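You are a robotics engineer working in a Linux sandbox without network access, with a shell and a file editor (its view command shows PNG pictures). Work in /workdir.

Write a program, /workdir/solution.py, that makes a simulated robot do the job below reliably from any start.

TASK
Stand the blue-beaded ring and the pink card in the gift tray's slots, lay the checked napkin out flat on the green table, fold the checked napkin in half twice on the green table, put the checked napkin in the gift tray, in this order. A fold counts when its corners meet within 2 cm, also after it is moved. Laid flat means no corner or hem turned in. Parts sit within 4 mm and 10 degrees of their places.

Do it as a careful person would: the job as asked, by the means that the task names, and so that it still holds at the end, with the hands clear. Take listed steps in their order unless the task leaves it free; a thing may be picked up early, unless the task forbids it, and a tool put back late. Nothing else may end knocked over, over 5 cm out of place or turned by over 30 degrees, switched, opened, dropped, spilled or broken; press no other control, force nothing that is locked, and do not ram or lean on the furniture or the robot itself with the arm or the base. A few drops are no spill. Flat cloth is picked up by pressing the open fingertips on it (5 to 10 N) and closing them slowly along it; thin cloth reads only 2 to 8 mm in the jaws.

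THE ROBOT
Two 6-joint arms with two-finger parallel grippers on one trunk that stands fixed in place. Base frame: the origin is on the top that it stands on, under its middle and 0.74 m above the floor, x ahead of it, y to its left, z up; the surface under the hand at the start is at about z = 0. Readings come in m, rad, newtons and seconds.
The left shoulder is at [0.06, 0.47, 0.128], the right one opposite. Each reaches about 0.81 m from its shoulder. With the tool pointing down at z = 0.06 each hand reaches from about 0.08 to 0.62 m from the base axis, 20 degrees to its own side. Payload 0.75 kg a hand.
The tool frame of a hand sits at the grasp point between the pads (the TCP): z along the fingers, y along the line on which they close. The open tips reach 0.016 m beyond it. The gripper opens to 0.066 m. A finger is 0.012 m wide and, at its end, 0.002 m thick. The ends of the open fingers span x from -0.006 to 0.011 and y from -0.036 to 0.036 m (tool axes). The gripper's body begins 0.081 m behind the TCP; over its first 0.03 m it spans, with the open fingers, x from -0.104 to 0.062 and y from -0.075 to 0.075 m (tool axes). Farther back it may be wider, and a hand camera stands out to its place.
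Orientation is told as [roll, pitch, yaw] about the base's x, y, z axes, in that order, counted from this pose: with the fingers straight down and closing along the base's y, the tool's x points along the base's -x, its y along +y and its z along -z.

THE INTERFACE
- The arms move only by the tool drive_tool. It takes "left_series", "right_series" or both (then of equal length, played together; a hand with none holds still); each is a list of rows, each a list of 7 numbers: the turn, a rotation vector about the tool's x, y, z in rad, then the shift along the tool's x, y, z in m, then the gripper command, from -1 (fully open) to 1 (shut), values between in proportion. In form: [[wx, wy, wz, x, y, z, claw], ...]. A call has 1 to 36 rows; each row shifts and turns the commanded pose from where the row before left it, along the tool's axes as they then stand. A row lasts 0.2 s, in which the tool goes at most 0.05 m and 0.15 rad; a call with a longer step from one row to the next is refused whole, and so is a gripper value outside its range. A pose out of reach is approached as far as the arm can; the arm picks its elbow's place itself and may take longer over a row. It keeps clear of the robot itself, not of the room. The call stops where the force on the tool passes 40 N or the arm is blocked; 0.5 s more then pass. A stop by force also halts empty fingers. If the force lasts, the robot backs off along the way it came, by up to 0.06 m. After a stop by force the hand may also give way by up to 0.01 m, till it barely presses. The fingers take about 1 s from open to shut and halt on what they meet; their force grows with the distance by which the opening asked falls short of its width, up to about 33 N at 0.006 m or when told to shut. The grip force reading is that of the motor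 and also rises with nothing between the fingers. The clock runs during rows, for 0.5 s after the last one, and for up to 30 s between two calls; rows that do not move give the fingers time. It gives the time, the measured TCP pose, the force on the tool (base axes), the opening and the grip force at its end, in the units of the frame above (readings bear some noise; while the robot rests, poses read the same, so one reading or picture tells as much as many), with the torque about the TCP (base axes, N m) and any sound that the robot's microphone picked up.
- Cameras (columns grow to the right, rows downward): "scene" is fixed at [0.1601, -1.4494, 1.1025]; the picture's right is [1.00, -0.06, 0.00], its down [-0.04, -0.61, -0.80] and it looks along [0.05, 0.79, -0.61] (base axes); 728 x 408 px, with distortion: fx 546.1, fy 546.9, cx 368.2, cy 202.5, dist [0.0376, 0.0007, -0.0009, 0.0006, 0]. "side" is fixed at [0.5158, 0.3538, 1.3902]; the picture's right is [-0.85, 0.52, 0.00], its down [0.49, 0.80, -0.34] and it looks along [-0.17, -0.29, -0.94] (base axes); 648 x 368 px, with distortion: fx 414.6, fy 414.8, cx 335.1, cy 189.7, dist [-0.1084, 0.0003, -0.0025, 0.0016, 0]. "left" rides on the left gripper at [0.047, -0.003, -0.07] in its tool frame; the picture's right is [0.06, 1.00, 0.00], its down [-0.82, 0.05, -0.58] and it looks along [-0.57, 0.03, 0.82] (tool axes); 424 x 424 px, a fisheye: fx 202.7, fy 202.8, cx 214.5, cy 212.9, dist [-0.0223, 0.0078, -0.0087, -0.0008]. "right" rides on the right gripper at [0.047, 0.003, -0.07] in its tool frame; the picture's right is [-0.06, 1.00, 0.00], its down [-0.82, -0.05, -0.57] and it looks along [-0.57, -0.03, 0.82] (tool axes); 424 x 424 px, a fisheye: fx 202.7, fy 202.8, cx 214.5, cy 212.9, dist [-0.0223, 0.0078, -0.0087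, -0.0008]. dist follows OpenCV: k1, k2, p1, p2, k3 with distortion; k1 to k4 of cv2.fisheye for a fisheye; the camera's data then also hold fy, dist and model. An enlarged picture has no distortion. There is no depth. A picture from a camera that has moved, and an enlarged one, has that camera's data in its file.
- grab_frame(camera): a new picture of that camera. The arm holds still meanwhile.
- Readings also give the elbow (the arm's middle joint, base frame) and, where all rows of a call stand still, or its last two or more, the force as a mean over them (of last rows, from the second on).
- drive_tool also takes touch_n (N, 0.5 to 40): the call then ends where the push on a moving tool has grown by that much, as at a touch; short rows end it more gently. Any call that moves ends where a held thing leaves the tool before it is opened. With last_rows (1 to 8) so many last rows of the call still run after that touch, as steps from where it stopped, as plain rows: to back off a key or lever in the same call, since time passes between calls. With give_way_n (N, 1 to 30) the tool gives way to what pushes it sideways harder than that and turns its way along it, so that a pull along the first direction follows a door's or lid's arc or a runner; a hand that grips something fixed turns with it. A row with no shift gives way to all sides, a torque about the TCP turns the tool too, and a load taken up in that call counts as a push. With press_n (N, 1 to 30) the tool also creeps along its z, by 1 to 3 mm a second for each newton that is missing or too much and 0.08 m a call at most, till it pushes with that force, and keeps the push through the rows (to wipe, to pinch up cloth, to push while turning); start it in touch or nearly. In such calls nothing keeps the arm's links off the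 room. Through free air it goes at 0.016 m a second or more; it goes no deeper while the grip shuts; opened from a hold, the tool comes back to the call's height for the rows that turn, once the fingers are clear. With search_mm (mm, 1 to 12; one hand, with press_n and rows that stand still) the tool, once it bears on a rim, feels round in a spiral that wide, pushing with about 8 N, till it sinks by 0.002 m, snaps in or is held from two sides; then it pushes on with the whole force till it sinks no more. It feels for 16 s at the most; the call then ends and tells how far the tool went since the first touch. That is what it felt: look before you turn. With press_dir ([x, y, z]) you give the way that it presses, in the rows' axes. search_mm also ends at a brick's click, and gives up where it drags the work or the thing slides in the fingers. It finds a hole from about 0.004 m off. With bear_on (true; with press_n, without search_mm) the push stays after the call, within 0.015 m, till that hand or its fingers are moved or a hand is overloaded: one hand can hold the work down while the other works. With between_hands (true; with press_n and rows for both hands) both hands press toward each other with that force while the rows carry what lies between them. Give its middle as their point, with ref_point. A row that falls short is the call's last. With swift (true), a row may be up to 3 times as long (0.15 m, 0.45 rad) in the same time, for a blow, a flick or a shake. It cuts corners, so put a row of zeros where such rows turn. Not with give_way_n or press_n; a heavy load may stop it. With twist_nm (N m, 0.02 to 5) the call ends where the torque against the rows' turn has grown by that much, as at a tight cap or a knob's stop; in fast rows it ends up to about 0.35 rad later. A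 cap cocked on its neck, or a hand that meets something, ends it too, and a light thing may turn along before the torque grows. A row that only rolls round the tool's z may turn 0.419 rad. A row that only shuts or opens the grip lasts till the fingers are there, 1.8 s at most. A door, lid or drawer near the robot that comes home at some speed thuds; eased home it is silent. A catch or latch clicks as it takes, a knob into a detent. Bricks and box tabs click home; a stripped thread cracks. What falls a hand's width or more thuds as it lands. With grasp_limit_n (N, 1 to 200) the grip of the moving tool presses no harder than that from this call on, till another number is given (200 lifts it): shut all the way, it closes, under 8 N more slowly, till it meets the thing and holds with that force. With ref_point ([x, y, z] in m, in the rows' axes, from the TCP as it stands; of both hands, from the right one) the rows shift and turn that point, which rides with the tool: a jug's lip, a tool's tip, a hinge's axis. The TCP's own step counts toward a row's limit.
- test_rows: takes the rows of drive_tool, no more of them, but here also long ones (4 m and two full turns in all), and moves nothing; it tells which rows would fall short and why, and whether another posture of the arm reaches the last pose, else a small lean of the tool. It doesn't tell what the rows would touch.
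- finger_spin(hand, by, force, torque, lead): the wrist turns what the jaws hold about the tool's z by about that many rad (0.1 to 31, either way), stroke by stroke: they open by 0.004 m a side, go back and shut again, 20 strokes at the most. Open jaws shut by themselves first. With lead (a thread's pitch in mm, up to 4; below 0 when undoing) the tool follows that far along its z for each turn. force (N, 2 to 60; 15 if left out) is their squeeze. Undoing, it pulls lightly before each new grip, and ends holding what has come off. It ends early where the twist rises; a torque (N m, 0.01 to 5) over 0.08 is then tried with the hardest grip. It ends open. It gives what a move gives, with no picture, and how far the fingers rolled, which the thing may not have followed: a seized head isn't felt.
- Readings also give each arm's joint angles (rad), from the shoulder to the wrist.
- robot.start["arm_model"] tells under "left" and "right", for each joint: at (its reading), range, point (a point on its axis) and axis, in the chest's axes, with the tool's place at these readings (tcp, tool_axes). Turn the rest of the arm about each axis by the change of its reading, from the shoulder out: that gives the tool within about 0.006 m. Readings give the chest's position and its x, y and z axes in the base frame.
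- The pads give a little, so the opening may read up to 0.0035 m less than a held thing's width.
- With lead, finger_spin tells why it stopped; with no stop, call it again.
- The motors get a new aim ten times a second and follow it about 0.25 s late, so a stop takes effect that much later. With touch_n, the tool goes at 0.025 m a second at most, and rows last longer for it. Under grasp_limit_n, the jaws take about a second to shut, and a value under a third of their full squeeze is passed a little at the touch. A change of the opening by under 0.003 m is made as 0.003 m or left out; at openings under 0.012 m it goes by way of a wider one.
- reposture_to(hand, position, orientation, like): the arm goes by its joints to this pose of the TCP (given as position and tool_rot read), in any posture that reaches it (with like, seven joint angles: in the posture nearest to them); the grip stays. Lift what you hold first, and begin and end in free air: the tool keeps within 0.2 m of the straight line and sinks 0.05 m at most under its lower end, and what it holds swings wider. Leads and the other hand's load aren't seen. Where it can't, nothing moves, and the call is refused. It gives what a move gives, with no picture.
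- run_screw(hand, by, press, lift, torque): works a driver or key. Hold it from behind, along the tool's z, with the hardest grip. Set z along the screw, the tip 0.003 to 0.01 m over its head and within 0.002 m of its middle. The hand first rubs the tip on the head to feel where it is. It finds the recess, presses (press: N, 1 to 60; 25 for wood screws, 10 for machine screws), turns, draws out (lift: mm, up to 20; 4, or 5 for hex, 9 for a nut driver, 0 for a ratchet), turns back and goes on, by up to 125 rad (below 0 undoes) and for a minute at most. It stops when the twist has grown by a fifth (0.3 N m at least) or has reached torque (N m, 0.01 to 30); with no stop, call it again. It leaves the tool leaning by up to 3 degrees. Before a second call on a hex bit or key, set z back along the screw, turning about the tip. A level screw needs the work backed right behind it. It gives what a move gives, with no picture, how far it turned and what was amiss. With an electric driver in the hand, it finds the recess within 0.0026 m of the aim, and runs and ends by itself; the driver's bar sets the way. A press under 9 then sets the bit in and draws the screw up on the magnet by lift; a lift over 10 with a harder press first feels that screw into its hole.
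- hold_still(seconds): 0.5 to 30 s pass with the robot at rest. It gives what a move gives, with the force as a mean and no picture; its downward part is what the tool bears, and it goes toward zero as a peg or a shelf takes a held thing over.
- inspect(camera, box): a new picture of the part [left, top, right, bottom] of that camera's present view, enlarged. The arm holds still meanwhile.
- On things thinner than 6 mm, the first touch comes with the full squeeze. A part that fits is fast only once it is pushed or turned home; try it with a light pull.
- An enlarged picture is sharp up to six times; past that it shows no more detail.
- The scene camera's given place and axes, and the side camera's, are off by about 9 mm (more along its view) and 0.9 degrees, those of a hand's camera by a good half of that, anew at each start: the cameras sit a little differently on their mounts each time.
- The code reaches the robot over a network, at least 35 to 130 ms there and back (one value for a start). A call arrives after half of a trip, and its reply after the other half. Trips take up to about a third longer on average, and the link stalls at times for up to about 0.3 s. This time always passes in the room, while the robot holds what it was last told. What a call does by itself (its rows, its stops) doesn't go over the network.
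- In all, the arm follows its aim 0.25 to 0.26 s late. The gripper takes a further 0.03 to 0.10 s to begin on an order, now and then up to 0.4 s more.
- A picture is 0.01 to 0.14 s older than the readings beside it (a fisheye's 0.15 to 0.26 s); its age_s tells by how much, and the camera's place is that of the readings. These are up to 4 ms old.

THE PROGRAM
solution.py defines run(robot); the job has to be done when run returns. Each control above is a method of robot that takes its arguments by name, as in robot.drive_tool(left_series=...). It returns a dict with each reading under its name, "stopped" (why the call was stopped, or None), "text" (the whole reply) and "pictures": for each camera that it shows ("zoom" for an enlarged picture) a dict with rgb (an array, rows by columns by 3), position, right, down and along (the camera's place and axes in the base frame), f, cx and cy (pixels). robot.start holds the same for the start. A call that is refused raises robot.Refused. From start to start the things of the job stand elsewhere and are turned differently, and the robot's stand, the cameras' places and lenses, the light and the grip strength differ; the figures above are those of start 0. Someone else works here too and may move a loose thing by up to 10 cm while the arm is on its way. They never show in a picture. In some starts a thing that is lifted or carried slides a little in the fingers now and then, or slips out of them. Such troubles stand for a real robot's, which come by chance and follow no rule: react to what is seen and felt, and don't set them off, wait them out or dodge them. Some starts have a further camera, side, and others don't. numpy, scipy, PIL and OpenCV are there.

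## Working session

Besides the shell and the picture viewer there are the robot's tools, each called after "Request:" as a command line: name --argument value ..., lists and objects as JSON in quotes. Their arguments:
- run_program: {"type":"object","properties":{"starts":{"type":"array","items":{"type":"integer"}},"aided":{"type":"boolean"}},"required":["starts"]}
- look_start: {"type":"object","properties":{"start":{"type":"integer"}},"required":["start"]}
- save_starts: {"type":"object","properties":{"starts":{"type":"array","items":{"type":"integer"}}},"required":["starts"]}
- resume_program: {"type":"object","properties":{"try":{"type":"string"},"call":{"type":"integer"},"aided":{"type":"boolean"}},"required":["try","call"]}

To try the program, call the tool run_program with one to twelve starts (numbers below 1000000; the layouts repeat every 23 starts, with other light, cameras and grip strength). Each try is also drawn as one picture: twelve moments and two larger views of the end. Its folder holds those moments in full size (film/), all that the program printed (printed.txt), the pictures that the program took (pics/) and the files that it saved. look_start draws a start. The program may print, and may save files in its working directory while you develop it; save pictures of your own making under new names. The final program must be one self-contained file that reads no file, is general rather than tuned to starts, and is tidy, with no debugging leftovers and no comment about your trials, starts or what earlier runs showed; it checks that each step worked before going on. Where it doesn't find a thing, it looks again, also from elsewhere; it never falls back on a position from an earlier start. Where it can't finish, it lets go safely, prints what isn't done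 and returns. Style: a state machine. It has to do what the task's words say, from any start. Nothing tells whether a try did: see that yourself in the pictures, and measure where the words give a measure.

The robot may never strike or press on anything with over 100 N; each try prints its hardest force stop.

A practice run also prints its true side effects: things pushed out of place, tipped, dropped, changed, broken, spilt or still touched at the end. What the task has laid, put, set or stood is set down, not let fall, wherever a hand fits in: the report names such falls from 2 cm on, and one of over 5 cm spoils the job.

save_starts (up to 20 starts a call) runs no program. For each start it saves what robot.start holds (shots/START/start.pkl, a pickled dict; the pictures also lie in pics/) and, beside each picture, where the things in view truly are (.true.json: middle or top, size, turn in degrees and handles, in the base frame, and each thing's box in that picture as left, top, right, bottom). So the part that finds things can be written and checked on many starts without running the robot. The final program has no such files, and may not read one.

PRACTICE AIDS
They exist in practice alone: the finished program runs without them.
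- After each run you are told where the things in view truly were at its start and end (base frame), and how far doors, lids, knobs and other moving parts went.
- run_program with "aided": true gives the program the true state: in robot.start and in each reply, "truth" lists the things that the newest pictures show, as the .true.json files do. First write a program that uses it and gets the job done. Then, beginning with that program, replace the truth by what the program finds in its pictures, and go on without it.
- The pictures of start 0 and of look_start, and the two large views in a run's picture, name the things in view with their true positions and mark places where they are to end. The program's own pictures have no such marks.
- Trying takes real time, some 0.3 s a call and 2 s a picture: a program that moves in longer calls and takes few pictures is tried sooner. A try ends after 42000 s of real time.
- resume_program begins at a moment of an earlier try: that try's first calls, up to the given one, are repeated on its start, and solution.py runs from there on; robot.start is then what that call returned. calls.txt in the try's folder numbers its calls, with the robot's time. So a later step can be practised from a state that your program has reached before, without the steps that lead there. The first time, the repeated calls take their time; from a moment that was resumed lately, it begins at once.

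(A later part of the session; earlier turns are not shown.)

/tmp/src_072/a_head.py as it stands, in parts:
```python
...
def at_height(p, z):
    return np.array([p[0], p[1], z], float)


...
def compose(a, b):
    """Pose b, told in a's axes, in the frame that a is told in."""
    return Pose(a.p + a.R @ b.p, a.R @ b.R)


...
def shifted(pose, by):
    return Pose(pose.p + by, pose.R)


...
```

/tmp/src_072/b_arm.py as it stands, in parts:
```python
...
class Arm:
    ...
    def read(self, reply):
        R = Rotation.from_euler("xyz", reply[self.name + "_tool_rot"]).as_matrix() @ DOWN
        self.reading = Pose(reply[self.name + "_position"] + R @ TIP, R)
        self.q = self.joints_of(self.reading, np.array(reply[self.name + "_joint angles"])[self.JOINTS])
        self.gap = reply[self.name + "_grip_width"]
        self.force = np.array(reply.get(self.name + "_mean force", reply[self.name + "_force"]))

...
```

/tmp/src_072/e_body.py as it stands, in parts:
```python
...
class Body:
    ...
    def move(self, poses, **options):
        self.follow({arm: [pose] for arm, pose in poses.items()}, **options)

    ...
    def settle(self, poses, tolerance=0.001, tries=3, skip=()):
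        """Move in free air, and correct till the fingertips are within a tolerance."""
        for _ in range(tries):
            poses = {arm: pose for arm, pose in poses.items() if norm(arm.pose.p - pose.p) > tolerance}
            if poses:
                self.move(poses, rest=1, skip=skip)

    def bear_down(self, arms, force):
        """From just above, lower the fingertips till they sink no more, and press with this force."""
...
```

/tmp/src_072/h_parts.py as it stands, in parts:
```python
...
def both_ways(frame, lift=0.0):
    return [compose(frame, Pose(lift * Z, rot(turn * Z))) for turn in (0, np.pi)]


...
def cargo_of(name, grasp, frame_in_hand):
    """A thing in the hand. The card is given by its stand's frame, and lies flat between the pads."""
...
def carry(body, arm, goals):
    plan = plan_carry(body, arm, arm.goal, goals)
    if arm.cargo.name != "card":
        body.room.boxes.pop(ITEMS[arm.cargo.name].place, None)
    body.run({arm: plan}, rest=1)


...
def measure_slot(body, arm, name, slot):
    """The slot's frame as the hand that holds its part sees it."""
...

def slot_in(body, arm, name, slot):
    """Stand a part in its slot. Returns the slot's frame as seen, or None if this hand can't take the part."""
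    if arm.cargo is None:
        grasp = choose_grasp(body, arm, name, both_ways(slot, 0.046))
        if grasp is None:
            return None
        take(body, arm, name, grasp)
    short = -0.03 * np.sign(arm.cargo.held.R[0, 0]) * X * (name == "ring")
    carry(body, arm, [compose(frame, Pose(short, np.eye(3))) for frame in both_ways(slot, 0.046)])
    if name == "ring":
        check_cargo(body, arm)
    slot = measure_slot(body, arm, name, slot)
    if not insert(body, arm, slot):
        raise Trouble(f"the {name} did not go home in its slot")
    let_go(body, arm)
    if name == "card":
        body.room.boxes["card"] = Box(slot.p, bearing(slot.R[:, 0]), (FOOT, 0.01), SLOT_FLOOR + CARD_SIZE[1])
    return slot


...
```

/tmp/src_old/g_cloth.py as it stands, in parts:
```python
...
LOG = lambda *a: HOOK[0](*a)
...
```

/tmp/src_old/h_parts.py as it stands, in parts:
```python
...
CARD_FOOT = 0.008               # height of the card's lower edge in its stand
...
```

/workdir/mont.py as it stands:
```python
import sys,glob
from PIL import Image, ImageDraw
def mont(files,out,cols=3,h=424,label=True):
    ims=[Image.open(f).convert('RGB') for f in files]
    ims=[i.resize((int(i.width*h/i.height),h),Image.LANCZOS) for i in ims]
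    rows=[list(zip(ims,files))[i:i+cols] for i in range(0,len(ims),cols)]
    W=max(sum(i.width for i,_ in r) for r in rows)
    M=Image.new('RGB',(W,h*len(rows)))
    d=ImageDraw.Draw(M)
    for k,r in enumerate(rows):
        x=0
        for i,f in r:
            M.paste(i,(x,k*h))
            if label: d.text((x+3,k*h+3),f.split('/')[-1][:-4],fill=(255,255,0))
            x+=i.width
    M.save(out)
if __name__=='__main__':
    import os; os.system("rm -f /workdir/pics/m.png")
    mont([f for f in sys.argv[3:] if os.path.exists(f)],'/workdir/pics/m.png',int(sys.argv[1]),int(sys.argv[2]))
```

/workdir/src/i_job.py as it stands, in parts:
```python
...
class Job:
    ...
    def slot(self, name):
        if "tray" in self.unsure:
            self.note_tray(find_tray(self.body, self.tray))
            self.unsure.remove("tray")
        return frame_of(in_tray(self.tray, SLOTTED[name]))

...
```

View /workdir/pics/m.png

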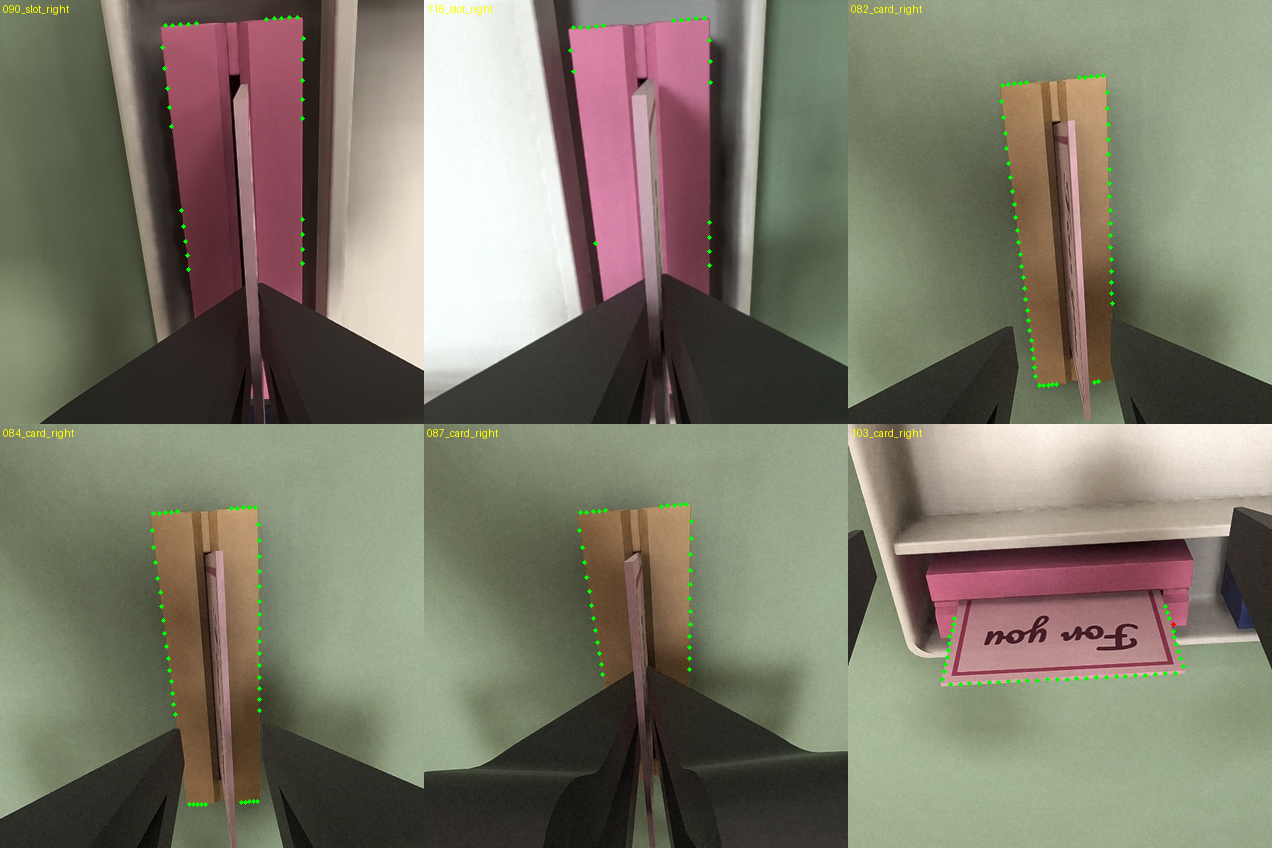

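```bash
cd /workdir; python - <<'E'
s=open('src/h_parts.py').read()
s=s.replace('''def slot_in(body, arm, name, slot):''','''def sound_card(body, arm, slot):
    """Stand the card beside its slot for a moment. That rights it in the fingers, and tells how low it hangs in them."""
    _, held, _, grasp = arm.cargo
    top, skip = SLOTTED["card"].top, ["slots", "bed", "stand"]
    body.settle({arm: shifted(arm.aim, at_height(slot.p + 0.01 * slot.R[:, 1] - compose(arm.aim, held).p, 0))}, tries=2, skip=skip)
    body.bear_down([arm], 8)
    lower = compose(arm.pose, held).p[2] - top
    LOG('slot', arm, 'sounded', Pose(lower * Z, np.eye(3)))
    arm.cargo = cargo_of("card", grasp, shifted(held, -(lower + CARD_FOOT) * held.R[:, 2]))
    arm.push = np.zeros(3)
    body.move({arm: shifted(arm.aim, 0.012 * Z)}, step=0.006, skip=skip)


def slot_in(body, arm, name, slot):''')
s=s.replace('''    short = -0.03 * np.sign(arm.cargo.held.R[0, 0]) * X * (name == "ring")
    carry(body, arm, [compose(frame, Pose(short, np.eye(3))) for frame in both_ways(slot, 0.046)])
''','''    aside = -0.03 * np.sign(arm.cargo.held.R[0, 0]) * X if name == "ring" else 0.006 * Z
    carry(body, arm, [compose(frame, Pose(aside, np.eye(3))) for frame in both_ways(slot, 0.046)])
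''')
s=s.replace('''    slot = measure_slot(body, arm, name, slot)
    if not insert''','''    slot = measure_slot(body, arm, name, slot)
    if name == "card":
        sound_card(body, arm, slot)
    if not insert''')
open('src/h_parts.py','w').write(s)
E
python dev/sum.py 062 | cut -c1-900
```

```text
## 46 {'stroke2': 0.015} [ring: no way through [[0.36, 0.04, 0.09]]] [card: the card did not go home in its slot] [card: the fingertips found nothing to bear on] | 216:25% T | 233:35% H1.55 [flatten: stopped in row 2 (left hand): the held thing left the tool] | 253:17% T | 270:28% T | 286:40% H1.03 111>110 | 302:61% H1.49L 167>221 | 322:82% H2.32L 195>246 | 345:85% H2.40L 239>244 | 365:93% d15 s310-352 t21 c39 H1.96L 209>241 | 388:92% d9 s318-352 t16 c42 H2.02L 199>217 | 410:93% d14 s295-361 t18 c19 [Not done: lay the napkin out flat; fold the napkin twice; put the napk]
## 47 {'stroke2': 0.035} [ring: the ring is not where it was] [ring: the ring did not go home in its slot] | 183:21% T | 199:28% T | 216:33% T | 233:37% H1.53 238>266 | 253:44% H1.84L 212>242 | 278:64% H1.65L 217>227 | 299:74% H1.58L 202>253 | 321:99% d3 s338-345 t18 c25 F(0,None) TUG | 335:92% d8 s317-346 t21 c11 H2.50L 232>244 | 355:94% d16 s331-343 t17 c34 H2.28L 233>248 | 377:97% d4 s339-344 t19 c7 F(0,0) FOLD1 313>315 | 396:50% d3 s173-350 t21 c9 pairs 2 20 F(1,None) slide | 407:49% d4 s164-349 t21 c9 pairs 2 20 F(1,None) FOLD2 139>141 | 436:30% d19 s169-248 t29 c68 pairs 15 36 [Not done: lay the napkin out flat; fold the napkin twice; put the napk]
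## 48 {'stroke2': 0.015} [card: stopped in row 6 (left hand): the held thing left the tool] [card: the card did not go home in its slot] [card: stopped in row 10 (right hand): the force on the tool passed its] [card: no way through [[0.45, -0.36, 0.05]]] [RIGID FAILED 1] [while letting go: stopped in row 27 (right hand): the force on the too] [while letting go: no way through [[0.27, -0.0, 0.05]]] | 207:22% T | 224:45% H1.52L [flatten: a pinch came up empty] [while letting go: stopped in row 10 (right hand): the force on the too] | 241:30% H0.72 [flatten: a pinch came up empty] [while letting go: stopped in row 8 (right hand): the force on the tool] | 258:39% H0.87 [flatten: a pinch came up empty] [while letting go: stopped in row 6 (right hand): the force on the tool] | 275:38% T [flatten: a pinch came up empty] | 285:38% T [flatten: a row fell short] | 291:38% T [flatten: a pinch came 
## 49 {'stroke2': 0.035} | 127:20% T | 143:44% H1.04 193>241 | 164:73% H1.40 207>211 | 181:75% H2.49L 199>218 | 205:89% d13 s298-348 t27 c30 H2.41L 225>243 | 227:99% d3 s338-346 t10 c5 F(0,0) FOLD1 316>318 | 246:52% d3 s173-345 t17 c7 pairs 9 12 F(1,1) slide | 257:50% d3 s166-348 t17 c5 pairs 8 12 F(1,1) FOLD2 139>141 | 287:28% d4 s172-210 t21 c34 worst 57 H1.54 147>164 | 305:26% d5 s157-229 t30 c31 pairs 41 47 H0.71 129>132 | 325:26% d7 s149-215 t37 c20 pairs 42 49 H0.69 [flatten: a pinch came up empty] | 340:26% T | 356:42% H0.88 222>267 | 376:56% H1.69L 204>243 | 404:97% d4 s331-344 t11 c36 F(0,None) H2.36L 226>248 | 426:98% d3 s340-346 t14 c22 F(0,None) TUG | 440:91% d9 s312-347 t18 c7 [Not done: lay the napkin out flat; fold the napkin twice; put the napk]
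## 50 {'stroke2': 0.015} | 154:22% T | 171:34% T [flatten: stopped in row 4 (left hand): the held thing left the tool] | 183:34% T | 200:34% H0.76 205>251 | 221:51% H1.50L 179>202 | 240:90% d22 s282-350 t18 c30 H2.17L 228>249 | 264:99% d2 s339-346 t10 c17 F(0,None) TUG | 278:92% d9 s312-348 t15 c9 H2.55L 235>245 | 299:99% d3 s336-346 t13 c19 F(0,None) TUG | 313:92% d7 s313-346 t15 c9 H2.34L 237>248 | 333:98% d2 s334-343 t11 c17 F(0,None) TUG | 347:91% d8 s311-343 t15 c4 H2.47L 238>246 | 366:93% d3 s326-337 t14 c21 H2.28L 229>246 | 387:97% d3 s333-344 t14 c19 F(0,None) TUG | 401:90% d7 s310-340 t14 c6 H2.38L 234>242 | 421:96% d3 s335-342 t13 c20 F(0,None) TUG | 435:90% d9 s311-343 t17 c7 H2.18L 234>244 | 458:95% d3 s333-344 t12 c19 F(0,None) TUG | 473:91% d8 s311-340 t16 c7 [Not done: lay the napkin out flat; fold the napkin twice; put the napk]
## 51 {'stroke2': 0.035} [card: the card did not go home in its slot] [card: the fingertips found nothing to bear on] [card: the card did not go home in its slot] [RIGID FAILED 1] [while letting go: no way through [[0.26, -0.01, 0.04]]] | 250:21% T [flatten: a pinch came up empty] | 260:22% T | 276:34% T | 293:32% H0.69L [flatten: no way through [[0.52, 0.19, 0.02], [0.3, 0.06, 0.02]]] | 299:32% T | 316:38% H1.55L [flatten: a pinch came up empty] [while letting go: stopped in row 11 (right hand): the held thing left ] | 329:26% T | 345:34% H0.74L [flatten: a pinch came up empty] | 357:33% H0.99L [while letting go: stopped in row 11 (right hand): the force on the too] | 373:21% T [flatten: a pinch came up empty] | 382:22% T | 391:21% T | 400:22% [while letting go: no free way to carry the card] [while letting go: no way through [[0.43, -0.24, 0.12]]] [while letting go: the grasp of the st
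## 52 {'stroke2': 0.015} [ring: the ring is not where it was] [card: the card did not go home in its slot] [card: no way through [[0.45, -0.36, 0.05]]] [card: no way through [[0.44, -0.36, 0.05]]] [card: no way through [[0.44, -0.37, 0.05]]] [RIGID FAILED 1] [while letting go: no way through [[0.26, -0.01, 0.04]]] | 216:19% T | 233:30% H0.73L [flatten: a pinch came up empty] | 247:32% T | 259:33% H0.50L [while letting go: stopped in row 10 (right hand): the force on the too] | 273:32% T [flatten: a pinch came up empty] | 285:32% T | 302:40% H1.68 | 319:42% H1.56 [while letting go: stopped in row 9 (left hand): the arm was blocked] | 336:45% H1.52L [flatten: stopped in row 4 (right hand): the force on the tool passed i] | 346:45% H0.86 [flatten: a pinch came up empty] | 358:44% T | 375:50% H1.11 [while letting go: stopped in row 6 (right hand): the force on the tool] | 388:49% H0.62 [flat
## 53 {'stroke2': 0.035} | 127:21% T | 144:33% H0.54 183>199 | 163:40% H1.08 150>179 | 182:63% H2.20L [flatten: no way through [[0.21, 0.07, 0.02], [0.46, 0.09, 0.02]]] | 190:63% H1.77 287>290 | 207:89% d7 s302-339 t22 c26 H2.19L 225>248 | 230:100% d3 s340-346 t11 c4 F(0,0) FOLD1 315>317 | 249:51% d4 s174-346 t16 c8 pairs 12 12 F(1,1) slide | 260:50% d3 s165-349 t16 c4 pairs 11 12 F(1,1) FOLD2 139>141 | 291:31% d17 s172-214 t23 c46 pairs 21 37 H1.05 114>119 | 307:51% H1.67L 195>230 | 330:95% d7 s324-346 t26 c28 H1.84L 226>232 | 350:95% d19 s328-348 t24 c19 H2.65L 234>247 | 372:99% d3 s337-346 t9 c7 F(0,None) FOLD1 315>317 | 391:50% d6 s168-343 t35 c8 pairs 7 22 F(1,None) slide | 403:50% d5 s159-352 t35 c7 pairs 7 22 F(1,None) FOLD2 136>138 | 434:28% d21 s160-255 t38 c81 pairs 11 33 [Not done: lay the napkin out flat; fold the napkin twice; put the napk]
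## 54 {'stroke2': 0.015} | 132:23% T | 149:34% H1.62 277>310 | 168:88% d10 s284-347 t32 c13 H2.78L 238>246 | 193:98% d5 s342-346 t10 c14 F(0,None) TUG | 208:92% d8 s316-350 t18 c13 H2.47L 238>249 | 229:99% d4 s339-348 t10 c8 F(0,0) FOLD1 318>320 | 248:50% d2 s173-348 t14 c10 pairs 6 8 F(1,1) slide | 260:50% d3 s170-343 t13 c8 pairs 5 8 F(1,1) FOLD2 144>146 | 291:31% H1.40 146>165 | 309:55% H2.13L 224>233 | 330:87% d29 s294-342 t36 c19 H1.96L [flatten: no way through [[0.46, -0.14, 0.02], [0.2, -0.14, 0.02]]] | 338:87% d28 s294-342 t36 c19 H1.73L 210>247 | 364:93% d9 s316-353 t27 c45 H2.06L 236>246 | 385:98% d5 s344-347 t12 c39 F(0,None) H2.07L [flatten: a pinch came up empty] | 404:94% d10 s316-351 t18 c44 H1.63L 191>223 | 424:79% H2.00L 187>219 | 443:90% d18 s291-359 t27 c49 [Not done: lay the napkin out flat; fold the napkin twice; put the napk]
## 55 {'stroke2': 0.035} [ring: the ring's slot is not where it was] | 173:23% T | 190:48% H1.67L 186>219 | 209:80% H1.17L 205>221 | 232:93% d15 s313-354 t29 c34 H2.41L 236>245 | 255:99% d4 s337-344 t8 c6 F(0,0) FOLD1 314>316 | 274:49% d4 s173-346 t18 c7 pairs 7 8 F(1,1) slide | 285:50% d4 s165-347 t19 c7 pairs 7 8 F(1,1) FOLD2 137>139 | 315:28% d3 s170-202 t21 c34 worst 56 H1.37 [flatten: stopped in row 5 (left hand): the held thing left the tool] | 332:28% d3 s160-204 t21 c38 worst 58 H0.98 136>147 | 349:37% H1.43 178>190 | 367:55% H2.06L 193>218 | 387:93% d14 s300-353 t27 c11 H2.48L 237>247 | 406:98% d3 s335-346 t10 c6 F(0,0) FOLD1 315>317 | 425:51% d7 s163-363 t19 c13 pairs 20 31 H2.19L 237>253 | 448:98% d3 s337-346 t11 c7 F(0,0) FOLD1 313>315 | 467:52% d3 s170-359 t14 c20 pairs 24 30 F(1,None) slide | 478:51% d3 s171-359 t14 c19 pairs 24 30 F(1,None) FOLD2 144>146 | 507:28% d3 s161-
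## 56 {'stroke2': 0.015} | 130:21% T | 147:33% H1.60 263>268 | 164:37% H1.22L 154>165 | 182:70% H2.07L [flatten: no way through [[0.48, -0.11, 0.02], [0.2, -0.08, 0.02]]] | 190:70% H1.53L 236>248 | 211:88% d18 s299-345 t25 c31 H2.42L 237>245 | 231:99% d4 s339-342 t9 c5 F(0,0) FOLD1 314>316 | 249:50% d2 s174-344 t17 c6 pairs 4 8 F(1,1) slide | 260:50% d2 s165-344 t17 c7 pairs 4 8 F(1,1) FOLD2 140>142 | 290:33% d16 s161-261 t32 c53 pairs 17 48 H1.14 140>142 | 306:32% T | 323:41% H1.33L 174>193 | 342:82% H2.43L 228>242 | 362:99% d4 s334-347 t10 c7 F(0,0) FOLD1 314>316 | 381:51% d3 s172-346 t15 c10 pairs 10 11 F(1,1) slide | 392:49% d3 s163-347 t15 c8 pairs 9 10 F(1,1) FOLD2 141>143 | 422:31% [Not done: lay the napkin out flat; fold the napkin twice; put the napk]
## 57 {'stroke2': 0.035} [ring: the ring is not where it was] | 174:21% T | 190:34% T | 206:42% H1.06 236>261 | 226:48% H1.09L 220>236 | 249:66% H1.77L 191>233 | 269:77% H1.77L 221>232 | 288:97% d4 s336-345 t17 c7 F(0,0) FOLD1 312>314 | 307:50% d4 s172-345 t16 c8 pairs 10 13 F(1,1) slide | 318:50% d3 s171-346 t16 c5 pairs 10 12 F(1,1) FOLD2 144>146 | 348:28% T [flatten: stopped in row 19 (left hand): the held thing left the tool] | 366:28% H1.15L 139>158 | 385:55% H1.37 212>240 | 404:69% H2.39L 232>247 | 425:98% d3 s336-345 t9 c3 F(0,0) FOLD1 315>317 | 444:50% d4 s173-346 t17 c10 pairs 6 26 F(1,None) slide | 455:50% d4 s163-345 t17 c7 pairs 7 26 F(1,None) FOLD2 137>139 | 484:28% d8 s168-201 t26 c30 pairs 8 38 [Not done: lay the napkin out flat; fold the napkin twice; put the napk]
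```

```bash
cd /workdir; for s in 47 49 53 54 55 56 57; do echo "## $s"; grep -B3 -A11 "== first_fold" runs/062_start$s/out.txt | grep "NAP\|hang\|laid\|opened\|^      \|pinch" | cut -c1-200; done
```

```text
## 47
 377 NAP area 0.1165 dev 4 sides [344 339 340 340] folds (0, 0) | open 0.97 top 19 cuts [5 7 7 1]
      0:[ 175 -160    2] 1:[ 512 -159   19] 2:[515 175   1] 3:[186 178  10]
 384 pinch [[-1.1, 1.0, -1.5], [0.4, -0.4, 0.2]] [0.0031, 0.002] [0.002, 0.002]
     hang 0:[ 372 -163   51] 1:[ 397 -164   56] 2:[374 172  52] 3:[366 170  58]
 388 laid open 0.48 top 21 pairs 3 20 [ 388 -163   21] [ 386 -165    1] [395 173   1] [393 171   1] 0:[ 386 -165    1] 1:[ 388 -163   21] 2:[395 173   1] 3:[393 171   1]
 391 cloth opened [225 160  10] 0.0302 [ 226 -158    9] 0.0302 | [ 388 -164    1] [ 390 -161   21] [394 173   2] [393 171   1]
 396 NAP area 0.0600 dev 3 sides [173 343 173 350] folds (1, None) | open 0.50 top 21 pairs 2 20 [ 359 -176   21] [ 358 -179    1] [395 158   1] [393 157   1] cuts [9 9 7 1]
 407 NAP area 0.0575 dev 4 sides [349 164 339 170] folds (1, None) | open 0.49 top 21 pairs 2 20 [497  82  21] [500  80   1] [164  86   1] [166  86   1] cuts [1 4 8 9]
## 49
 227 NAP area 0.1172 dev 3 sides [346 345 338 339] folds (0, 0) | open 0.99 top 10 cuts [4 1 5 4]
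      0:[ 172 -180    2] 1:[ 515 -156    6] 2:[506 177   1] 3:[162 159   7]
 234 pinch [[-1.4, 0.8, -1.3], [0.2, -1.1, -1.8]] [0.0021, 0.0018] [0.0018, 0.0018]
     hang 0:[ 358 -170   50] 1:[ 376 -167   52] 2:[361 167  49] 3:[357 160  51]
 238 laid open 0.50 top 21 pairs 9 14 [ 387 -165   11] [ 379 -171    1] [385 175   1] [377 170   1] 0:[ 379 -171    1] 1:[ 387 -165   11] 2:[385 175   1] 3:[377 170   1]
 241 cloth opened [221 161  10] 0.0302 [ 225 -156    8] 0.0304 | [ 379 -171    1] [ 386 -165    9] [386 174   1] [377 169   1]
 246 NAP area 0.0598 dev 3 sides [345 173 343 173] folds (1, 1) | open 0.52 top 17 pairs 9 12 [ 385 -165    9] [ 379 -171    1] [385 174   1] [377 169   1] cuts [3 1 7 4]
 257 NAP area 0.0575 dev 3 sides [348 167 338 166] folds (1, 1) | open 0.50 top 17 pairs 8 12 [493  82   9] [499  76   1] [162  96   1] [166  89   1] cuts [2 1 5 2]
## 53
 230 NAP area 0.1183 dev 3 sides [343 344 340 346] folds (0, 0) | open 1.00 top 11 cuts [2 2 3 4]
      3:[ 170 -171    2] 2:[ 514 -169    1] 1:[509 174  11] 0:[166 174   1]
 237 pinch [[-0.2, 0.1, -0.9], [0.2, -0.6, -2.2]] [0.0036, 0.003] [0.002, 0.002]
     hang 3:[ 356 -166   52] 2:[ 361 -174   52] 1:[389 165  50] 0:[382 172  47]
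 241 laid open 0.48 top 25 pairs 11 23 [ 388 -175    1] [ 365 -177    1] [392 166  11] [390 170   1] 3:[ 365 -177    1] 2:[ 388 -175    1] 1:[392 166  11] 0:[390 170   1]
 244 cloth opened [226 159   9] 0.0304 [ 226 -158   10] 0.0304 | [390 169   1] [392 166  11] [ 382 -179    1] [ 363 -178    1]
 249 NAP area 0.0602 dev 4 sides [174 346 176 341] folds (1, 1) | open 0.51 top 16 pairs 12 12 [ 374 -182    1] [ 363 -178    1] [391 164  12] [390 169   1] cuts [3 4 8 3]
 260 NAP area 0.0584 dev 3 sides [349 165 349 168] folds (1, 1) | open 0.50 top 16 pairs 11 12 [504  82   1] [501  71   1] [161  89  11] [155  88   1] cuts [3 1 4 4]
 372 NAP area 0.1170 dev 3 sides [337 343 346 342] folds (0, None) | open 0.99 top 9 cuts [7 5 4 4]
      1:[ 179 -165    9] 0:[ 524 -177    1] 3:[521 165   3] 2:[178 163   1]
 379 pinch [[0.8, 0.6, -0.8], [-0.3, -0.5, -1.9]] [0.0083, 0.0036] [0.002, 0.002]
     hang 1:[ 357 -163   54] 0:[ 364 -167   50] 3:[376 166  48] 2:[369 167  49]
 383 laid open 0.47 top 29 pairs 7 21 [ 385 -176    1] [ 364 -179    1] [394 162   4] [388 161   1] 1:[ 364 -179    1] 0:[ 385 -176    1] 3:[394 162   4] 2:[388 161   1]
 386 cloth opened [225 157   9] 0.0304 [ 224 -155    9] 0.0304 | [ 381 -177    1] [ 360 -180    1] [388 160   1] [394 162   3]
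 391 NAP area 0.0592 dev 6 sides [168 342 178 343] folds (1, None) | open 0.50 top 35 pairs 7 22 [ 352 -188    1] [ 330 -189    1] [396 148   4] [390 147   1] cuts [8 4 4 6]
 403 NAP area 0.0572 dev 5 sides [352 159 343 169] folds (1, None) | open 0.50 top 35 pairs 7 22 [504  58   1] [163  93   3] [501  80   1] [165  87   1] cuts [5 7 2 3]
## 54
 229 NAP area 0.1188 dev 4 sides [342 339 347 348] folds (0, 0) | open 0.99 top 10 cuts [6 8 2 5]
      2:[ 165 -163    1] 1:[ 501 -177    1] 0:[528 159   1] 3:[184 179   4]
 236 pinch [[0.1, 0.3, -2.0], [-1.0, 1.1, -3.1]] [0.0035, 0.0028] [0.0021, 0.0018]
     hang 2:[ 371 -174   52] 1:[ 375 -166   66] 0:[382 166  44] 3:[375 164  46]
 240 laid open 0.48 top 22 pairs 6 9 [ 379 -169    2] [ 381 -175    1] [393 169   1] [384 171   1] 1:[ 379 -169    2] 2:[ 381 -175    1] 0:[393 169   1] 3:[384 171   1]
 243 cloth opened [227 159   7] 0.0304 [ 226 -157    9] 0.0301 | [393 169   1] [ 379 -169    2] [ 382 -174    1] [384 171   1]
 248 NAP area 0.0608 dev 2 sides [346 173 348 176] folds (1, 1) | open 0.50 top 14 pairs 6 8 [ 379 -169    2] [ 382 -174    1] [392 170   1] [384 171   1] cuts [ 2  2 10  4]
 260 NAP area 0.0593 dev 3 sides [343 170 343 175] folds (1, 1) | open 0.50 top 13 pairs 5 8 [492  72   2] [496  75   1] [157  93   1] [156  85   1] cuts [1 2 8 4]
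## 55
 255 NAP area 0.1167 dev 4 sides [344 343 337 341] folds (0, 0) | open 0.99 top 8 cuts [6 2 5 6]
      0:[ 176 -182    2] 1:[ 518 -174    2] 2:[513 162   1] 3:[168 156   1]
 262 pinch [[-0.2, 2.4, -1.2], [0.3, -0.7, -1.0]] [0.0051, 0.0053] [0.0021, 0.0021]
     hang 0:[ 374 -175   50] 1:[ 398 -164   53] 3:[380 157  47] 2:[377 162  47]
 266 laid open 0.49 top 24 pairs 7 10 [ 390 -175    3] [ 384 -178    1] [392 163   1] [383 159   1] 0:[ 384 -178    1] 1:[ 390 -175    3] 2:[392 163   1] 3:[383 159   1]
 269 cloth opened [224 157   8] 0.0301 [ 227 -157   10] 0.0301 | [ 384 -178    1] [ 390 -175    3] [392 163   1] [384 159   1]
 274 NAP area 0.0595 dev 4 sides [346 173 340 174] folds (1, 1) | open 0.49 top 18 pairs 7 8 [ 390 -175    3] [ 384 -178    1] [390 164   1] [384 159   1] cuts [3 4 7 6]
 285 NAP area 0.0572 dev 4 sides [347 165 342 165] folds (1, 1) | open 0.50 top 19 pairs 7 8 [501  77   3] [504  71   1] [165  88   1] [171  82   1] cuts [1 1 7 4]
 406 NAP area 0.1172 dev 3 sides [346 346 335 341] folds (0, 0) | open 0.98 top 10 cuts [6 3 5 5]
      0:[ 175 -170    1] 3:[ 518 -158    8] 2:[512 173   8] 1:[171 167   1]
 413 pinch [[-0.3, -0.2, -1.3], [1.0, -0.7, -1.0]] [0.006, 0.0051] [0.0018, 0.0018]
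     hang 0:[ 363 -177   48] 3:[ 386 -152   53] 2:[369 181  72] 1:[359 159  50]
 417 laid open 0.48 top 19 pairs 19 29 [ 388 -151   12] [ 385 -178    1] [379 165   8] [370 182   8] 0:[ 385 -178    1] 3:[ 388 -151   12] 1:[379 165   8] 2:[370 182   8]
 420 cloth opened [226 155   8] 0.0297 [ 226 -155    9] 0.0301 | [ 385 -178    1] [378 165   8] [369 182   8] [ 388 -151   12]
 425 NAP area 0.0593 dev 7 sides [343 176 363 163] folds (None, None) | open 0.51 top 19 pairs 20 31 [ 389 -138   14] [ 390 -166    1] [336 191   9] [347 174   8] cuts [11  3 12 13]
 432 pinch [[0.1, -0.2, -0.1], [-0.3, 0.5, -0.8]] [0.0018, 0.0078] [0.0018, 0.0016]
 448 NAP area 0.1173 dev 3 sides [337 346 341 345] folds (0, 0) | open 0.98 top 11 cuts [7 4 3 5]
      0:[ 181 -155    1] 3:[ 524 -140   11] 2:[510 202   1] 1:[175 179   1]
 455 pinch [[0.3, 0.2, -1.2], [-0.4, 0.4, -0.7]] [0.0051, 0.0021] [0.0021, 0.0021]
     hang 0:[ 371 -170   49] 3:[ 384 -151   47] 1:[374 163  52] 2:[371 188  76]
 459 laid open 0.49 top 19 pairs 24 29 [ 393 -157   12] [ 383 -176    2] [387 163   8] [370 186   1] 0:[ 383 -176    2] 3:[ 393 -157   12] 1:[387 163   8] 2:[370 186   1]
 462 cloth opened [225 156   7] 0.0301 [ 226 -156    7] 0.0304 | [ 384 -176    2] [387 163   8] [369 186   3] [ 393 -156   12]
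 467 NAP area 0.0603 dev 3 sides [346 173 359 170] folds (1, None) | open 0.52 top 14 pairs 24 30 [ 395 -144   12] [ 389 -165    2] [363 173   7] [342 194   3] cuts [ 4  5  8 20]
 478 NAP area 0.0602 dev 3 sides [347 171 359 172] folds (1, None) | open 0.51 top 14 pairs 24 30 [152  69   3] [512  72   2] [492  81  12] [176  86   8] cuts [ 6  7  8 19]
## 56
 231 NAP area 0.1166 dev 4 sides [341 339 342 341] folds (0, 0) | open 0.99 top 9 cuts [5 5 4 0]
      1:[ 164 -160    3] 0:[ 506 -174    1] 3:[518 166   1] 2:[175 178   6]
 237 pinch [[-0.1, 1.3, -2.1], [0.8, -0.2, -1.0]] [0.0061, 0.0059] [0.0021, 0.0019]
     hang 1:[ 365 -161   50] 0:[ 370 -172   54] 3:[376 168  53] 2:[373 171  49]
 241 laid open 0.47 top 24 pairs 4 13 [ 371 -178    1] [ 358 -175    1] [386 165   1] [390 163   1] 1:[ 358 -175    1] 0:[ 371 -178    1] 3:[390 163   1] 2:[386 165   1]
 244 cloth opened [225 156  10] 0.0304 [ 226 -159    9] 0.0304 | [ 371 -178    1] [ 358 -175    1] [387 164   1] [391 162   1]
 249 NAP area 0.0599 dev 2 sides [174 344 174 342] folds (1, 1) | open 0.50 top 17 pairs 4 8 [ 364 -182    1] [ 358 -176    1] [387 164   1] [390 161   1] cuts [2 6 6 5]
 260 NAP area 0.0579 dev 2 sides [344 165 343 172] folds (1, 1) | open 0.50 top 17 pairs 4 8 [500  73   1] [494  67   1] [158  84   1] [161  87   1] cuts [4 1 7 5]
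 362 NAP area 0.1174 dev 4 sides [342 334 345 347] folds (0, 0) | open 0.99 top 10 cuts [2 7 0 3]
      0:[ 169 -175    1] 3:[ 512 -176    1] 2:[520 158   9] 1:[176 169   3]
 369 pinch [[-1.1, 0.0, -2.4], [-0.5, 0.6, -1.0]] [0.0063, 0.005] [0.0021, 0.0019]
     hang 0:[ 357 -171   49] 3:[ 358 -164   58] 2:[381 170  50] 1:[370 169  48]
 373 laid open 0.49 top 23 pairs 9 12 [ 373 -183    1] [ 379 -176    1] [391 161   8] [382 165   1] 0:[ 373 -183    1] 3:[ 379 -176    1] 2:[391 161   8] 1:[382 165   1]
 376 cloth opened [224 154   9] 0.0298 [ 225 -156   10] 0.0302 | [ 373 -183    1] [382 163   1] [391 159   9] [ 380 -176    1]
 381 NAP area 0.0600 dev 3 sides [172 346 175 345] folds (1, 1) | open 0.51 top 15 pairs 10 11 [ 373 -183    1] [ 380 -176    1] [389 160   9] [382 163   1] cuts [ 5 10  4  3]
 392 NAP area 0.0585 dev 3 sides [347 163 344 175] folds (1, 1) | open 0.49 top 15 pairs 9 10 [498  72   1] [491  79   1] [157  85   9] [156  80   1] cuts [7 1 8 4]
## 57
 288 NAP area 0.1163 dev 4 sides [345 336 341 341] folds (0, 0) | open 0.97 top 17 cuts [2 7 7 1]
      1:[ 175 -166    1] 2:[ 516 -169    1] 3:[510 170  12] 0:[181 178   2]
 295 pinch [[-0.9, 0.2, -1.1], [-0.3, -0.7, -0.7]] [0.0037, 0.0032] [0.0018, 0.0018]
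     hang 1:[ 386 -164   55] 2:[ 392 -172   52] 3:[397 166  55] 0:[372 174  50]
 299 laid open 0.47 top 23 pairs 10 18 [ 365 -177    6] [ 383 -177    3] [392 164  10] [390 168   1] 1:[ 365 -177    6] 2:[ 383 -177    3] 3:[392 164  10] 0:[390 168   1]
 302 cloth opened [225 158   6] 0.0304 [ 225 -158    9] 0.0299 | [390 166   1] [ 362 -178    5] [ 380 -179    3] [392 163  10]
 307 NAP area 0.0597 dev 4 sides [174 345 172 342] folds (1, 1) | open 0.50 top 16 pairs 10 13 [ 369 -183    5] [ 360 -180    4] [391 158  11] [390 166   1] cuts [2 4 8 2]
 318 NAP area 0.0593 dev 3 sides [346 171 342 173] folds (1, 1) | open 0.50 top 16 pairs 10 12 [507  78   6] [504  68   5] [168  86  11] [163  90   1] cuts [4 5 4 5]
 425 NAP area 0.1169 dev 3 sides [345 341 336 343] folds (0, 0) | open 0.98 top 9 cuts [3 1 3 2]
      0:[ 187 -166    1] 1:[ 528 -158    1] 2:[526 181   5] 3:[182 179   3]
 432 pinch [[-1.0, 0.1, -1.1], [-0.1, 0.4, -0.6]] [0.0021, 0.0051] [0.0018, 0.0018]
     hang 1:[ 376 -150   65] 0:[ 379 -173   51] 2:[384 170  51] 3:[374 169  48]
 436 laid open 0.48 top 21 pairs 8 26 [ 386 -177    2] [ 380 -152    2] [397 170   7] [392 169   1] 1:[ 380 -152    2] 0:[ 386 -177    2] 2:[397 170   7] 3:[392 169   1]
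 439 cloth opened [226 157   7] 0.0304 [ 225 -157    9] 0.0301 | [ 388 -176    1] [ 381 -151    2] [397 170   7] [393 169   1]
 444 NAP area 0.0595 dev 4 sides [173 346 174 339] folds (1, None) | open 0.50 top 17 pairs 6 26 [ 370 -181    3] [ 365 -156    2] [398 166   6] [395 165   1] cuts [ 8 10  5  2]
 455 NAP area 0.0567 dev 4 sides [167 345 163 341] folds (1, None) | open 0.50 top 17 pairs 7 26 [506  78   4] [481  71   2] [163  84   7] [166  82   1] cuts [5 1 5 7]
```

```bash
cd /workdir; python mont.py 6 400 runs/062_start46/v/{345,365,388,410}_top.png runs/062_start47/v/{299,321,335,355}_top.png runs/062_start49/v/{376,404,426}_top.png runs/062_start50/v/{240,264,299,366}_top.png runs/062_start54/v/{168,193,364,385}_top.png runs/062_start53/v/{307,330,350}_top.png
```

```text
(no output)
```

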